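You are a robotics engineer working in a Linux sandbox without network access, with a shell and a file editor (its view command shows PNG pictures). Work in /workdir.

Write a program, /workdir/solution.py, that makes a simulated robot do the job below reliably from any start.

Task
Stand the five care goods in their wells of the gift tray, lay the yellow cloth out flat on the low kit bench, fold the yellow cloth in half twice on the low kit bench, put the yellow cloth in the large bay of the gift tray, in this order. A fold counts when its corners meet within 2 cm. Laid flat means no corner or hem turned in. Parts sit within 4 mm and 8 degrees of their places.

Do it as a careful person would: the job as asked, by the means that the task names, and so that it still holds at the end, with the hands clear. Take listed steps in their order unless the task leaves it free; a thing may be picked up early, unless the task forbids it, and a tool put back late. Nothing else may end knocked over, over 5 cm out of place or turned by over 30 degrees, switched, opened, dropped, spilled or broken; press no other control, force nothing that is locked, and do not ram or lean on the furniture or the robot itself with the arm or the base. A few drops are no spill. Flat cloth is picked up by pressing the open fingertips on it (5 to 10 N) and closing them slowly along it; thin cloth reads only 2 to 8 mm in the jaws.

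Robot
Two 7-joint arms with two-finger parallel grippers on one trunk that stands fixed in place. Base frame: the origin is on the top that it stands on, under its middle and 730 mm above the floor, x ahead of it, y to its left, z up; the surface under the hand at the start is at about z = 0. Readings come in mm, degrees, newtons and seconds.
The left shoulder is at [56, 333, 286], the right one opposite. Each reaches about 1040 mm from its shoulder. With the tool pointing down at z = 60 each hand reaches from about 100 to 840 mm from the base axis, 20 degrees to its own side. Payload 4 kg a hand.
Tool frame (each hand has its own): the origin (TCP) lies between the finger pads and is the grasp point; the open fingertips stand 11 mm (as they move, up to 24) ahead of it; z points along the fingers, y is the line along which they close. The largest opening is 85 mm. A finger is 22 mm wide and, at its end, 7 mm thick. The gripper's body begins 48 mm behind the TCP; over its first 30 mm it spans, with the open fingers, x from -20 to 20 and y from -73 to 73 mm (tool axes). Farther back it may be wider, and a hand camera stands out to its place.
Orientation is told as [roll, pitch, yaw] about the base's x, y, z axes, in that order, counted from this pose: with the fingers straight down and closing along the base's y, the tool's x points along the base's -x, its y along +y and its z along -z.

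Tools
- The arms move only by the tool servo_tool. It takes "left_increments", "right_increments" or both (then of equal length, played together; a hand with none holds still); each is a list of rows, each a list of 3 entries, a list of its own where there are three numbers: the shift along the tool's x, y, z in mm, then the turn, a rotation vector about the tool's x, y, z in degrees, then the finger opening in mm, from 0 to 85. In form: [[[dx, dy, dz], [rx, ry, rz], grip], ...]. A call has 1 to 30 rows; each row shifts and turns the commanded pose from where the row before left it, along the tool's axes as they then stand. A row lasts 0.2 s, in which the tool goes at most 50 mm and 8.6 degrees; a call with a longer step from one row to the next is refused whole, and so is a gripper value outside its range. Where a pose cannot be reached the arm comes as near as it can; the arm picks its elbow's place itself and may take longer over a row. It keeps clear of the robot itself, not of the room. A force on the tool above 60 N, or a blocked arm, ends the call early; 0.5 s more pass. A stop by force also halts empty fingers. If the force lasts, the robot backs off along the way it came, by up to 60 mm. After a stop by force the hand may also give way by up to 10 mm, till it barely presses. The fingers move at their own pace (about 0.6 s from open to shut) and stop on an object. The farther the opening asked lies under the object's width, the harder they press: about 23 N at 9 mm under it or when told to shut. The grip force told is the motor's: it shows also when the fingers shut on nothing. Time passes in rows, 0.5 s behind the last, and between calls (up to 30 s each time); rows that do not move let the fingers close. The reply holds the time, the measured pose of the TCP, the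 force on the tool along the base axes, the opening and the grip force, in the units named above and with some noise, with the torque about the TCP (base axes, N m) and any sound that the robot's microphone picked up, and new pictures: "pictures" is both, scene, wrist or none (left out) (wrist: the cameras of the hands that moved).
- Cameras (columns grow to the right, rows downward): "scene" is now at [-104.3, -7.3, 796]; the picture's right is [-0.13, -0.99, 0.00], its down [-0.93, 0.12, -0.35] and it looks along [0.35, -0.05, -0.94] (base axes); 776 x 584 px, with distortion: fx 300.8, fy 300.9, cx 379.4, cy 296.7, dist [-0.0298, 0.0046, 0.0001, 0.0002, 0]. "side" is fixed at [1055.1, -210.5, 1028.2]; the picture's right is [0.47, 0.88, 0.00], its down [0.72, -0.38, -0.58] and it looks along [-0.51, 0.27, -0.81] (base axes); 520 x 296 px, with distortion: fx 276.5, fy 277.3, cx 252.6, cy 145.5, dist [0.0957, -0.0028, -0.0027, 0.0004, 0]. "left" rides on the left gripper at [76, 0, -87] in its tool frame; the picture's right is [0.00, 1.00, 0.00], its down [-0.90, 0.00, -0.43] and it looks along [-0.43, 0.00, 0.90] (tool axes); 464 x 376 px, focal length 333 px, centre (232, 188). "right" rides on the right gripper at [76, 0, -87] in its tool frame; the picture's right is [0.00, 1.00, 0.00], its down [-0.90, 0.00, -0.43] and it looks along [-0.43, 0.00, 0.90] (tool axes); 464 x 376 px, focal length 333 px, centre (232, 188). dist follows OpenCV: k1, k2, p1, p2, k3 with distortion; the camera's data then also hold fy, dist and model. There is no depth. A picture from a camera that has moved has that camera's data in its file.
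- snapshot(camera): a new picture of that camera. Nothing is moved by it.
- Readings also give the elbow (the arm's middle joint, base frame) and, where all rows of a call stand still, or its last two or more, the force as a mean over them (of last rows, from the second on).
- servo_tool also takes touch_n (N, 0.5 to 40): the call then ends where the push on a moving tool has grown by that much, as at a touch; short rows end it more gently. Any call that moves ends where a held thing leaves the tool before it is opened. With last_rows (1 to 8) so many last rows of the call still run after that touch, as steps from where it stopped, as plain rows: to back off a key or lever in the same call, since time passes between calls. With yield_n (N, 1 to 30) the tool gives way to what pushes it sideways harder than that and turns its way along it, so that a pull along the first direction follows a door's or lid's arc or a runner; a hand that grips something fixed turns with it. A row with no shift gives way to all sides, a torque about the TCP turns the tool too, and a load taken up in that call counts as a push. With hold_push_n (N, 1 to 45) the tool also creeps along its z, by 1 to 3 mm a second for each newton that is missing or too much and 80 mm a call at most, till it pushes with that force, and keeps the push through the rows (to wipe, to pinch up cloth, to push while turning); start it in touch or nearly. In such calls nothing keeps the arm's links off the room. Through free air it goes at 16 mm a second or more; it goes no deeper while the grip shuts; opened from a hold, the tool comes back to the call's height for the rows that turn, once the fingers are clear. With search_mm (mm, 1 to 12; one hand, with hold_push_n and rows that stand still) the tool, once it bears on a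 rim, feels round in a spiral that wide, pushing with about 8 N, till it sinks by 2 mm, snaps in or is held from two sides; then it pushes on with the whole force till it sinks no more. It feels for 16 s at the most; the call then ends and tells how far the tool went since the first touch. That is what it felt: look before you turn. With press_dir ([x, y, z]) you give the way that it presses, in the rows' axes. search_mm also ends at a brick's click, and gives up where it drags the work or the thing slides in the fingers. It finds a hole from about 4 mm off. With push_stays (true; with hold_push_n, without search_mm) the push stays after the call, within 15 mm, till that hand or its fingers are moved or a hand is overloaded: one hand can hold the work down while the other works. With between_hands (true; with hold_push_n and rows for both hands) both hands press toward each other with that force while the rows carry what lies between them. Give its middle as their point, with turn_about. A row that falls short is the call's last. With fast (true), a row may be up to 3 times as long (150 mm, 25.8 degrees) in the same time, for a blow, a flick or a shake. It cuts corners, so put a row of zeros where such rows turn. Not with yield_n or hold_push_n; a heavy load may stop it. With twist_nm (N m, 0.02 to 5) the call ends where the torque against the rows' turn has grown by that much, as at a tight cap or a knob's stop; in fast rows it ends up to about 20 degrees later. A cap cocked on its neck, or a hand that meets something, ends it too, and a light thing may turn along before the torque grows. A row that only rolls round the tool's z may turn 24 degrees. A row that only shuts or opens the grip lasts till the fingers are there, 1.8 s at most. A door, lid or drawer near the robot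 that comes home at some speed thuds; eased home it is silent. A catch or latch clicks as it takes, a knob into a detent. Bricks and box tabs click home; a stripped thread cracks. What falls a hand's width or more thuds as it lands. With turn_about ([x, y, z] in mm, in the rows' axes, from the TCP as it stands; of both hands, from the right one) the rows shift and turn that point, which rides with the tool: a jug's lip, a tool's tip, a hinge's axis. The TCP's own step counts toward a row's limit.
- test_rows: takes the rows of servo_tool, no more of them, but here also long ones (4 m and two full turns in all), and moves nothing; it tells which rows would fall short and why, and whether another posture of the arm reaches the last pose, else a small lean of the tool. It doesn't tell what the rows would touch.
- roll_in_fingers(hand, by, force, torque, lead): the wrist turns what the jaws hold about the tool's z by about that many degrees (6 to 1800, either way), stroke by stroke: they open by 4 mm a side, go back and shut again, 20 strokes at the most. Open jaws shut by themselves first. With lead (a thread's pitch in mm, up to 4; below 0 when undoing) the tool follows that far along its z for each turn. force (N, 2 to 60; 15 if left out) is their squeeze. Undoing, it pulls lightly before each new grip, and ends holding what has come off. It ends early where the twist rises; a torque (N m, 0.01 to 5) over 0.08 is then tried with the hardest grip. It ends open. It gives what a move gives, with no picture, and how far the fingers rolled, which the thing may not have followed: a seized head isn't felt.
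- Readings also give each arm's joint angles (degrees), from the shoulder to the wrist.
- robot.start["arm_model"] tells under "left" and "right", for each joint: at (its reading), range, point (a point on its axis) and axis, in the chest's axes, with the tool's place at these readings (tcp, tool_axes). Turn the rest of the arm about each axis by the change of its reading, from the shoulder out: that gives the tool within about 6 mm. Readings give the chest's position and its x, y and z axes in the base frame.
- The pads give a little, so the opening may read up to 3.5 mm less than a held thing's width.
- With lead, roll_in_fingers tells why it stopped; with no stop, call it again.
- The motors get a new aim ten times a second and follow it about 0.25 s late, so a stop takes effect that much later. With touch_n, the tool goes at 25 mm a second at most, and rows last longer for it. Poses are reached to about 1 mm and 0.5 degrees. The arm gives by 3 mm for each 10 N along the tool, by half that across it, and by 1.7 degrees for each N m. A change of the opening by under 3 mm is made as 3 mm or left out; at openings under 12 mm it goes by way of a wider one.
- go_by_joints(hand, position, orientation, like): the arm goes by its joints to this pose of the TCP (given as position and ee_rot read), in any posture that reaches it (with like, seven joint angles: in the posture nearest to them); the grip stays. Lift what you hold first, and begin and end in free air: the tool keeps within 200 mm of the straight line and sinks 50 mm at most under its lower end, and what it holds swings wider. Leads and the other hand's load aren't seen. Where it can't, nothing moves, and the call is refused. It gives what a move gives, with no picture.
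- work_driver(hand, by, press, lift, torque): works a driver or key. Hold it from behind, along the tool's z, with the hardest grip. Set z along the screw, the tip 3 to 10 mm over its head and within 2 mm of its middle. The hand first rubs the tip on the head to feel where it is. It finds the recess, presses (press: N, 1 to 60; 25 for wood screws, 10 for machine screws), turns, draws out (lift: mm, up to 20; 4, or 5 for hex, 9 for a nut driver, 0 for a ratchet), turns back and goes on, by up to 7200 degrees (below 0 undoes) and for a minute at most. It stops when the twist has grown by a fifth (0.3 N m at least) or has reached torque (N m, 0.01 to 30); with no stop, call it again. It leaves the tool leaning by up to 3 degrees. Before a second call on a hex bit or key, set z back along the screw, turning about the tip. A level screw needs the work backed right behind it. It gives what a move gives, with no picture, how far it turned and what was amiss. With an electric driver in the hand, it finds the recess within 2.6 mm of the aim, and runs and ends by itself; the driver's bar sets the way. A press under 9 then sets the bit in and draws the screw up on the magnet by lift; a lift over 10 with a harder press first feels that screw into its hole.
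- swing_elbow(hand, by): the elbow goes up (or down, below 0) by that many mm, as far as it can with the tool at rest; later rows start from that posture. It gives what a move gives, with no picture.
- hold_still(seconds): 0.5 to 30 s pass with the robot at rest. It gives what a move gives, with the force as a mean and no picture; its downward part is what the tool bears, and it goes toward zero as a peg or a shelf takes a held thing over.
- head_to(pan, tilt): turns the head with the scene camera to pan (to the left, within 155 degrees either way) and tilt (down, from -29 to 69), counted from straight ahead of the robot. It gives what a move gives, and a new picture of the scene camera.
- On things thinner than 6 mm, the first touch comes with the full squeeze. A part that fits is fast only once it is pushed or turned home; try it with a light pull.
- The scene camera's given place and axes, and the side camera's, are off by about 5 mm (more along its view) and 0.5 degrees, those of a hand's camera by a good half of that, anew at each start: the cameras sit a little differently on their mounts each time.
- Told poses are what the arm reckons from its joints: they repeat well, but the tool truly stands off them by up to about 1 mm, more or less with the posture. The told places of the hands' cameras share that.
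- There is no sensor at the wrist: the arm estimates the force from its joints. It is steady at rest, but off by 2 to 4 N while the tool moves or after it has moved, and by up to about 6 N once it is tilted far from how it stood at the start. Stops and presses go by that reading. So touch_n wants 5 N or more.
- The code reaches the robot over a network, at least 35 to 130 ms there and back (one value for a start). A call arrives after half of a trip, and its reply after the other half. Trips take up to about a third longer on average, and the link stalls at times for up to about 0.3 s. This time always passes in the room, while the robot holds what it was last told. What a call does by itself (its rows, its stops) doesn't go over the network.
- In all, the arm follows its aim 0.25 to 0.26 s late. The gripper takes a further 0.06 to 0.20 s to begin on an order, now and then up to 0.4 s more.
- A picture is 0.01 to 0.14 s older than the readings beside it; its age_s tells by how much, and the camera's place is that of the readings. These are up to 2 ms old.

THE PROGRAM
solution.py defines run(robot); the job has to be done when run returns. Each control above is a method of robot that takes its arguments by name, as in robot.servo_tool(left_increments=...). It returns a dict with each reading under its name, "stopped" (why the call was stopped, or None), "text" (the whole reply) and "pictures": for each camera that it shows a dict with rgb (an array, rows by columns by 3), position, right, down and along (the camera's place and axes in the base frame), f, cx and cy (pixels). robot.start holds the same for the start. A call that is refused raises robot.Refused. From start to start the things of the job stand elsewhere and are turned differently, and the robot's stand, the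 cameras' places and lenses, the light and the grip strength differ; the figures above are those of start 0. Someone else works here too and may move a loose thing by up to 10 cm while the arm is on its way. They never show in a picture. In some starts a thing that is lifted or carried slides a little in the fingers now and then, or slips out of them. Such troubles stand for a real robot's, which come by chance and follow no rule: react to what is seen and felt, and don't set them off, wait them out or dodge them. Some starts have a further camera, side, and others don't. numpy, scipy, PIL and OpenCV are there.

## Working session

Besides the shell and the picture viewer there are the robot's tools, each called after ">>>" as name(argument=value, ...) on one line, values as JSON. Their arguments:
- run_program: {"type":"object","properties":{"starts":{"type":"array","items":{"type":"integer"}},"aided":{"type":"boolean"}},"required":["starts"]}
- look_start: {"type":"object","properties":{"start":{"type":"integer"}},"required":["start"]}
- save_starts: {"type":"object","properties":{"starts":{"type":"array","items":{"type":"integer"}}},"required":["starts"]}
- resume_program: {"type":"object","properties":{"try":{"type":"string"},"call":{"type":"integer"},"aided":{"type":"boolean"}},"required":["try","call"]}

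Start 0 reads:
clock: 0.0
left_position: [207.4, 782.0, 267.3]
left_ee_rot: [0.0, -0.1, 0.1]
left_wrist_force: [0.0, 0.0, 0.0]
left_wrist_torque: [0.0, 0.0, 0.0]
left_gripper_width: 85.3
left_grip_force: 0.0
left_joint angles: [-56.0, 25.3, 24.8, 83.1, -10.8, 73.9, -98.4]
left_elbow: [156.9, 483.9, 664.9]
right_position: [374.3, 39.8, 262.9]
right_ee_rot: [0.0, 0.0, 0.0]
right_wrist_force: [0.0, 0.0, 0.0]
right_wrist_torque: [0.0, 0.0, 0.0]
right_gripper_width: 85.3
right_grip_force: 0.0
right_joint angles: [46.7, 26.2, -4.4, 80.8, 2.1, 73.1, 128.7]
right_elbow: [191.0, -199.1, 663.9]
chest position: [0.0, -0.0, 285.7]
chest axes: [[1.0, 0.0, 0.0], [0.0, 1.0, 0.0], [0.0, 0.0, 1.0]]
head pan, tilt: [-7.5, 69.5]
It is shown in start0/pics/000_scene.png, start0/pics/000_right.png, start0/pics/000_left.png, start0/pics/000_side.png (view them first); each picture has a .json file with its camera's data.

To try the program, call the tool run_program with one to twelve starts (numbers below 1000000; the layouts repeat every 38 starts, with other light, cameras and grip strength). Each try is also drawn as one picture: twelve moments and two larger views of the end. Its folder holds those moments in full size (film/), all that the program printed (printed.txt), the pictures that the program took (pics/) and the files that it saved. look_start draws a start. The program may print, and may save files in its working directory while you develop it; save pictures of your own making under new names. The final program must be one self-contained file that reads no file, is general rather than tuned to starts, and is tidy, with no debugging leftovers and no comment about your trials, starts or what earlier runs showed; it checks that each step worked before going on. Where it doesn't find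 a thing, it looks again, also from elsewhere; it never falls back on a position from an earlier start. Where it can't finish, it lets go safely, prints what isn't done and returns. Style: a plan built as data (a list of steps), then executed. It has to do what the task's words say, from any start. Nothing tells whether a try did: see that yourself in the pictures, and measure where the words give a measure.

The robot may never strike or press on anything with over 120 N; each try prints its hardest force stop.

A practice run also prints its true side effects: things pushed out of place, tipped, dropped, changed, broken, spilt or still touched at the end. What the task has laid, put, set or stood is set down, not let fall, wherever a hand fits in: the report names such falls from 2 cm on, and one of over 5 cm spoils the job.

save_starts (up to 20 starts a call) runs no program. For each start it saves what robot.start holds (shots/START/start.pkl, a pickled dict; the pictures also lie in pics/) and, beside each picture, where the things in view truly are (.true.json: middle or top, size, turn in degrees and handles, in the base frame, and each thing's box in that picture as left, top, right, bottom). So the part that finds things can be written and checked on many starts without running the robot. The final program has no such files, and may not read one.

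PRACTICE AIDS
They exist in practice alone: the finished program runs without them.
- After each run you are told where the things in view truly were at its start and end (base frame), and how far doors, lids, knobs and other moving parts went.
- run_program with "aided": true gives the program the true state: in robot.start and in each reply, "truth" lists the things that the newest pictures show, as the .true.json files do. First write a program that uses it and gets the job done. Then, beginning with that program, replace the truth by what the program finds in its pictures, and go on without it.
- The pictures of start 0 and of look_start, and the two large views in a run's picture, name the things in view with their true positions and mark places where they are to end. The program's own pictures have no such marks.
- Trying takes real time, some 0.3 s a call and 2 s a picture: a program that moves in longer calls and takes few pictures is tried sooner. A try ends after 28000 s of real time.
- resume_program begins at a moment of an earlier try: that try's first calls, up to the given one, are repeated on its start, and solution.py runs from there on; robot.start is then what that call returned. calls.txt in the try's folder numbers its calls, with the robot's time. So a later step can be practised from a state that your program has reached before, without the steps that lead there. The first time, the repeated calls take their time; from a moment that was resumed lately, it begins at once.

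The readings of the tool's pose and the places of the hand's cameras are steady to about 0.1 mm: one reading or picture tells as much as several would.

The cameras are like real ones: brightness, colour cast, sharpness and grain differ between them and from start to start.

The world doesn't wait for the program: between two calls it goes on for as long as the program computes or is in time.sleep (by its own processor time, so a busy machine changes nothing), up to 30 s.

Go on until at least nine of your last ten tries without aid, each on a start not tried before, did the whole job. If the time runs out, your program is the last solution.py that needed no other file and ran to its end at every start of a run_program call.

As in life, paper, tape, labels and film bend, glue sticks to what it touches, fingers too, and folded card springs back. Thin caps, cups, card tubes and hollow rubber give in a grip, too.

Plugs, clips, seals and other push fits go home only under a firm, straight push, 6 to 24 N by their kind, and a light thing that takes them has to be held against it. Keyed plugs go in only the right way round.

```bash
cd /workdir; ls -laR . | head -50; for f in start0/pics/*.json; do echo $f; cat $f; echo; done; nproc; free -g; python3 -V; pip list 2>/dev/null | head -60
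```

```text
.:
total 16
drwxr-xr-x  4 agent agent 4096 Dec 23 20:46 .
drwxr-xr-x 22 root  root  4096 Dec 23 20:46 ..
drwxr-xr-x  2 agent agent 4096 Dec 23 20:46 pics
drwxr-xr-x  3 agent agent 4096 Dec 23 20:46 start0

./pics:
total 8
drwxr-xr-x 2 agent agent 4096 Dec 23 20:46 .
drwxr-xr-x 4 agent agent 4096 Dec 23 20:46 ..

./start0:
total 12
drwxr-xr-x 3 agent agent 4096 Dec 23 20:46 .
drwxr-xr-x 4 agent agent 4096 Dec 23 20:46 ..
drwxr-xr-x 2 agent agent 4096 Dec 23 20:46 pics

./start0/pics:
total 1444
drwxr-xr-x 2 agent agent   4096 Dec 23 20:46 .
drwxr-xr-x 3 agent agent   4096 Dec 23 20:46 ..
-rw-r--r-- 1 agent agent    192 Jan  1  1970 000_left.json
-rw-r--r-- 1 agent agent 258918 Jan  1  1970 000_left.png
-rw-r--r-- 1 agent agent    193 Jan  1  1970 000_right.json
-rw-r--r-- 1 agent agent 245248 Jan  1  1970 000_right.png
-rw-r--r-- 1 agent agent    274 Jan  1  1970 000_scene.json
-rw-r--r-- 1 agent agent 709486 Jan  1  1970 000_scene.png
-rw-r--r-- 1 agent agent    275 Jan  1  1970 000_side.json
-rw-r--r-- 1 agent agent 230402 Jan  1  1970 000_side.png
start0/pics/000_left.json
{"position": [130.9, 782.0, 353.2], "right": [-0.0014, 1.0, -0.0017], "down": [0.9021, 0.002, 0.4315], "along": [0.4315, -0.001, -0.9021], "f": 333.3, "cx": 232.0, "cy": 188.0, "age_s": 0.048}
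start0/pics/000_right.json
{"position": [297.1, 39.9, 350.1], "right": [0.0014, 1.0, -0.0016], "down": [0.9024, -0.0006, 0.4308], "along": [0.4307, -0.0021, -0.9024], "f": 333.3, "cx": 232.0, "cy": 188.0, "age_s": 0.051}
start0/pics/000_scene.json
{"position": [-104.3, -7.3, 796.0], "right": [-0.1306, -0.9914, 0.0], "down": [-0.9287, 0.1224, -0.3502], "along": [0.3472, -0.0457, -0.9367], "f": 300.8, "cx": 379.4, "cy": 296.7, "fy": 300.9, "dist": [-0.0298, 0.0046, 0.0001, 0.0002, 0], "model": "radial", "age_s": 0.039}
start0/pics/000_side.json
{"position": [1055.1, -210.5, 1028.2], "right": [0.4689, 0.8832, 0.0], "down": [0.7192, -0.3818, -0.5805], "along": [-0.5127, 0.2722, -0.8143], "f": 276.5, "cx": 252.6, "cy": 145.5, "fy": 277.3, "dist": [0.0957, -0.0028, -0.0027, 0.0004, 0], "model": "radial", "age_s": 0.13}
2
               total        used        free      shared  buff/cache   available
Mem:               3           0           3           0           0           3
Swap:              0           0           0
Python 3.13.15
```

View /workdir/start0/pics/000_scene.png

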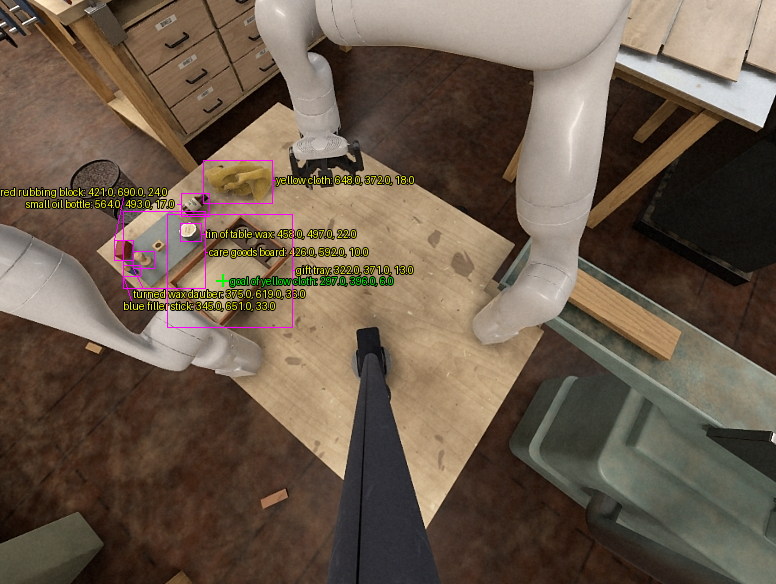

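View /workdir/start0/pics/000_right.png

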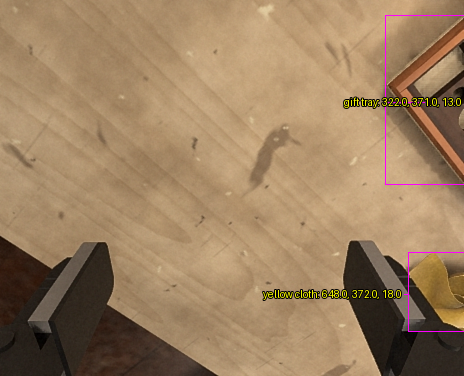

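View /workdir/start0/pics/000_left.png

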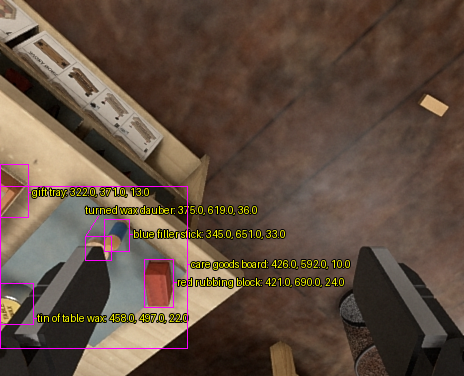

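View /workdir/start0/pics/000_side.png

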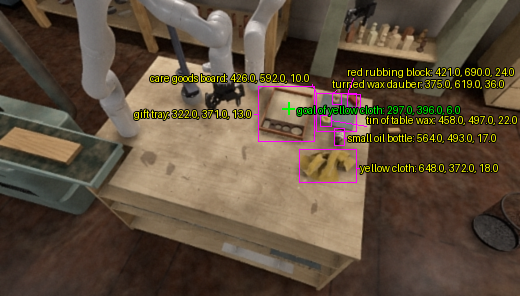

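>>> save_starts(starts=[0,1,2,3,4,5,6,7,8,9,10,11,12,13,14,15,16,17,18,19])

```text
shots/0: start.pkl, pics/000_scene.true.json, pics/000_right.true.json, pics/000_left.true.json, pics/000_side.true.json
shots/1: start.pkl, pics/000_scene.true.json, pics/000_right.true.json, pics/000_left.true.json, pics/000_side.true.json
shots/2: start.pkl, pics/000_scene.true.json, pics/000_right.true.json, pics/000_left.true.json, pics/000_side.true.json
shots/3: start.pkl, pics/000_scene.true.json, pics/000_right.true.json, pics/000_left.true.json, pics/000_side.true.json
shots/4: start.pkl, pics/000_scene.true.json, pics/000_right.true.json, pics/000_left.true.json, pics/000_side.true.json
shots/5: start.pkl, pics/000_scene.true.json, pics/000_right.true.json, pics/000_left.true.json, pics/000_side.true.json
shots/6: start.pkl, pics/000_scene.true.json, pics/000_right.true.json, pics/000_left.true.json, pics/000_side.true.json
shots/7: start.pkl, pics/000_scene.true.json, pics/000_right.true.json, pics/000_left.true.json, pics/000_side.true.json
shots/8: start.pkl, pics/000_scene.true.json, pics/000_right.true.json, pics/000_left.true.json, pics/000_side.true.json
shots/9: start.pkl, pics/000_scene.true.json, pics/000_right.true.json, pics/000_left.true.json, pics/000_side.true.json
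shots/10: start.pkl, pics/000_scene.true.json, pics/000_right.true.json, pics/000_left.true.json, pics/000_side.true.json
shots/11: start.pkl, pics/000_scene.true.json, pics/000_right.true.json, pics/000_left.true.json, pics/000_side.true.json
shots/12: start.pkl, pics/000_scene.true.json, pics/000_right.true.json, pics/000_left.true.json, pics/000_side.true.json
shots/13: start.pkl, pics/000_scene.true.json, pics/000_right.true.json, pics/000_left.true.json, pics/000_side.true.json
shots/14: start.pkl, pics/000_scene.true.json, pics/000_right.true.json, pics/000_left.true.json, pics/000_side.true.json
shots/15: start.pkl, pics/000_scene.true.json, pics/000_right.true.json, pics/000_left.true.json, pics/000_side.true.json
shots/16: start.pkl, pics/000_scene.true.json, pics/000_right.true.json, pics/000_left.true.json, pics/000_side.true.json
shots/17: start.pkl, pics/000_scene.true.json, pics/000_right.true.json, pics/000_left.true.json, pics/000_side.true.json
shots/18: start.pkl, pics/000_scene.true.json, pics/000_right.true.json, pics/000_left.true.json, pics/000_side.true.json
shots/19: start.pkl, pics/000_scene.true.json, pics/000_right.true.json, pics/000_left.true.json, pics/000_side.true.json
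```

```bash
cd /workdir; ls -R shots | head -40; python3 -c "
import numpy, scipy, PIL, cv2
print(numpy.__version__, scipy.__version__, PIL.__version__, cv2.__version__)
"; python3 -c "import matplotlib" ; python3 -c "import mujoco"; python3 -c "import torch"; python3 -c "import sklearn"; which gcc g++ cc
```

```text
shots:
0
1
10
11
12
13
14
15
16
17
18
19
2
3
4
5
6
7
8
9

shots/0:
pics
start.pkl

shots/0/pics:
000_left.json
000_left.png
000_left.true.json
000_right.json
000_right.png
000_right.true.json
000_scene.json
000_scene.png
000_scene.true.json
000_side.json
000_side.png
000_side.true.json

2.3.5 1.16.1 12.3.0 4.12.0Traceback (most recent call last):
  File "<string>", line 1, in <module>
    import matplotlib
ModuleNotFoundError: No module named 'matplotlib'
Traceback (most recent call last):
  File "<string>", line 1, in <module>
    import torch
ModuleNotFoundError: No module named 'torch'
Traceback (most recent call last):
  File "<string>", line 1, in <module>
    import sklearn
ModuleNotFoundError: No module named 'sklearn'
which: no gcc in (/usr/local/sbin:/usr/local/bin:/usr/sbin:/usr/bin:/sbin:/bin)
which: no g++ in (/usr/local/sbin:/usr/local/bin:/usr/sbin:/usr/bin:/sbin:/bin)
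which: no cc in (/usr/local/sbin:/usr/local/bin:/usr/sbin:/usr/bin:/sbin:/bin)
```

```bash
cd /workdir; cat shots/0/pics/000_scene.true.json; echo; python3 -c "
import pickle
d=pickle.load(open('shots/0/start.pkl','rb'))
for k,v in d.items():
    if k=='pictures':
        for c,p in v.items(): print(c,{a:(b if a!='rgb' else b.shape) for a,b in p.items()})
    else: print(k,':',v)
"
```

```text
{"time_s": 0.0, "things": [{"name": "tin of table wax", "centre": [458.0, 497.0, 22.0], "size": [50.0, 50.0, 26.0], "yaw": 179.0, "tilt": 0, "foot_top_z": [9.0, 35.0], "box": [180, 223, 201, 241]}, {"name": "small oil bottle", "centre": [564.0, 493.0, 17.0], "size": [34.0, 34.0, 83.0], "yaw": -140.0, "tilt": 90, "foot_top_z": [-2.0, 36.0], "box": [181, 193, 209, 216]}, {"name": "turned wax dauber", "centre": [375.0, 619.0, 36.0], "size": [30.0, 30.0, 53.0], "yaw": 57.0, "tilt": 0, "foot_top_z": [9.0, 62.0], "box": [133, 251, 154, 268]}, {"name": "blue filler stick", "centre": [345.0, 651.0, 33.0], "size": [16.0, 16.0, 47.0], "yaw": -49.0, "tilt": 0, "foot_top_z": [9.0, 56.0], "box": [123, 265, 140, 276]}, {"name": "red rubbing block", "centre": [421.0, 690.0, 24.0], "size": [26.0, 50.0, 30.0], "yaw": -90.0, "tilt": 0, "foot_top_z": [9.0, 39.0], "box": [114, 240, 133, 260]}, {"name": "yellow cloth", "centre": [648.0, 372.0, 18.0], "corners": [[555.0, 298.0, 1.0], [665.0, 254.0, 24.0], [702.0, 472.0, 7.0], [683.0, 481.0, 10.0]], "top_z": 54.0, "own_corners": [[719.0, 419.0, 1.0], [616.0, 445.0, 1.0], [555.0, 298.0, 1.0], [738.0, 358.0, 5.0]], "lies_open": 0.29, "box": [203, 160, 272, 203]}, {"name": "low kit bench", "top": [304.0, 92.0, 0.0], "size": [1180.0, 780.0], "yaw": -135.0}, {"name": "large bay of the gift tray", "top": [297.0, 396.0, 6.0], "size": [194.0, 200.0], "yaw": -135.0},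 {"name": "care goods board", "centre": [426.0, 592.0, 10.0], "size": [170.0, 200.0, 19.0], "yaw": -136.0, "tilt": 0, "foot_top_z": [0.0, 19.0], "box": [123, 211, 205, 288]}, {"name": "gift tray", "centre": [322.0, 371.0, 13.0], "size": [210.0, 286.0, 26.0], "yaw": -135.0, "tilt": 0, "foot_top_z": [0.0, 26.0], "box": [167, 214, 292, 327]}]}
stopped : None
text : clock: 0.0
left_position: [207.4, 782.0, 267.3]
left_ee_rot: [0.0, -0.1, 0.1]
left_wrist_force: [0.0, 0.0, 0.0]
left_wrist_torque: [0.0, 0.0, 0.0]
left_gripper_width: 85.3
left_grip_force: 0.0
left_joint angles: [-56.0, 25.3, 24.8, 83.1, -10.8, 73.9, -98.4]
left_elbow: [156.9, 483.9, 664.9]
right_position: [374.3, 39.8, 262.9]
right_ee_rot: [0.0, 0.0, 0.0]
right_wrist_force: [0.0, 0.0, 0.0]
right_wrist_torque: [0.0, 0.0, 0.0]
right_gripper_width: 85.3
right_grip_force: 0.0
right_joint angles: [46.7, 26.2, -4.4, 80.8, 2.1, 73.1, 128.7]
right_elbow: [191.0, -199.1, 663.9]
chest position: [0.0, -0.0, 285.7]
chest axes: [[1.0, 0.0, 0.0], [0.0, 1.0, 0.0], [0.0, 0.0, 1.0]]
head pan, tilt: [-7.5, 69.5]
clock : 0.0
left_position : [207.4, 782.0, 267.3]
left_ee_rot : [0.0, -0.1, 0.1]
left_wrist_force : [0.0, 0.0, 0.0]
left_wrist_torque : [0.0, 0.0, 0.0]
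left_gripper_width : 85.3
left_grip_force : 0.0
left_joint angles : [-56.0, 25.3, 24.8, 83.1, -10.8, 73.9, -98.4]
left_elbow : [156.9, 483.9, 664.9]
right_position : [374.3, 39.8, 262.9]
right_ee_rot : [0.0, 0.0, 0.0]
right_wrist_force : [0.0, 0.0, 0.0]
right_wrist_torque : [0.0, 0.0, 0.0]
right_gripper_width : 85.3
right_grip_force : 0.0
right_joint angles : [46.7, 26.2, -4.4, 80.8, 2.1, 73.1, 128.7]
right_elbow : [191.0, -199.1, 663.9]
chest position : [0.0, -0.0, 285.7]
chest axes : [[1.0, 0.0, 0.0], [0.0, 1.0, 0.0], [0.0, 0.0, 1.0]]
head pan, tilt : [-7.5, 69.5]
scene {'position': array([-104.3,   -7.3,  796. ]), 'right': array([-0.1306, -0.9914,  0.    ]), 'down': array([-0.9287,  0.1224, -0.3502]), 'along': array([ 0.3472, -0.0457, -0.9367]), 'f': 300.8, 'cx': 379.4, 'cy': 296.7, 'fy': 300.9, 'dist': array([-0.0298,  0.0046,  0.0001,  0.0002,  0.    ]), 'model': 'radial', 'age_s': 0.039, 'rgb': (584, 776, 3)}
right {'position': array([297.1,  39.9, 350.1]), 'right': array([ 0.0014,  1.    , -0.0016]), 'down': array([ 9.024e-01, -6.000e-04,  4.308e-01]), 'along': array([ 0.4307, -0.0021, -0.9024]), 'f': 333.3, 'cx': 232.0, 'cy': 188.0, 'age_s': 0.051, 'rgb': (376, 464, 3)}
left {'position': array([130.9, 782. , 353.2]), 'right': array([-0.0014,  1.    , -0.0017]), 'down': array([0.9021, 0.002 , 0.4315]), 'along': array([ 0.4315, -0.001 , -0.9021]), 'f': 333.3, 'cx': 232.0, 'cy': 188.0, 'age_s': 0.048, 'rgb': (376, 464, 3)}
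side {'position': array([1055.1, -210.5, 1028.2]), 'right': array([0.4689, 0.8832, 0.    ]), 'down': array([ 0.7192, -0.3818, -0.5805]), 'along': array([-0.5127,  0.2722, -0.8143]), 'f': 276.5, 'cx': 252.6, 'cy': 145.5, 'fy': 277.3, 'dist': array([ 0.0957, -0.0028, -0.0027,  0.0004,  0.    ]), 'model': 'radial', 'age_s': 0.13, 'rgb': (296, 520, 3)}
arm_model : {'left': {'at': [-56.03, 25.3, 24.75, 83.15, -10.8, 73.89, -98.43], 'range': [[-175.0, 175.0], [-126.0, 126.0], [-175.0, 175.0], [2.0, 145.0], [-175.0, 175.0], [-117.0, 117.0], [-175.0, 175.0]], 'point': [[60.0, 330.0, -128.3], [55.5, 333.0, 0.0], [100.5, 411.1, 190.2], [156.9, 484.4, 379.3], [192.0, 681.3, 320.4], [207.0, 782.0, 291.0], [207.3, 782.0, 123.5]], 'axis': [[0.0, 0.0, -1.0], [-0.8293, 0.5588, 0.0], [0.2388, 0.3544, 0.9041], [-0.9647, 0.1935, 0.1789], [0.1392, 0.9506, -0.2773], [-0.9895, 0.1446, -0.0011], [0.0012, 0.0001, -1.0]], 'slides': [False, False, False, False, False, False, False], 'tcp': [207.5, 782.0, -18.5], 'tool_axes': [[-1.0, -0.0021, -0.0012], [-0.0021, 1.0, 0.0001], [0.0012, 0.0001, -1.0]]}, 'right': {'at': [46.67, 26.21, -4.42, 80.78, 2.05, 73.09, 128.73], 'range': [[-175.0, 175.0], [-126.0, 126.0], [-175.0, 175.0], [2.0, 145.0], [-175.0, 175.0], [-117.0, 117.0], [-175.0, 175.0]], 'point': [[60.0, -330.0, -128.3], [63.9, -333.7, 0.0], [132.3, -270.5, 188.8], [191.1, -198.8, 377.7], [311.1, -39.3, 317.3], [374.4, 39.8, 286.5], [374.3, 39.9, 119.0]], 'axis': [[0.0, 0.0, 1.0], [-0.7274, 0.6862, 0.0], [-0.3031, -0.3213, -0.8972], [-0.7727, 0.6338, 0.0341], [-0.599, -0.746, 0.291], [-0.7798, 0.6261, -0.0002], [-0.0001, 0.0002, 1.0]], 'slides': [False, False, False, False, False, False, False], 'tcp': [374.3, 39.9, -23.0], 'tool_axes': [[-1.0, 0.0005, -0.0001], [0.0005, 1.0, -0.0002], [0.0001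, -0.0002, -1.0]]}}
```

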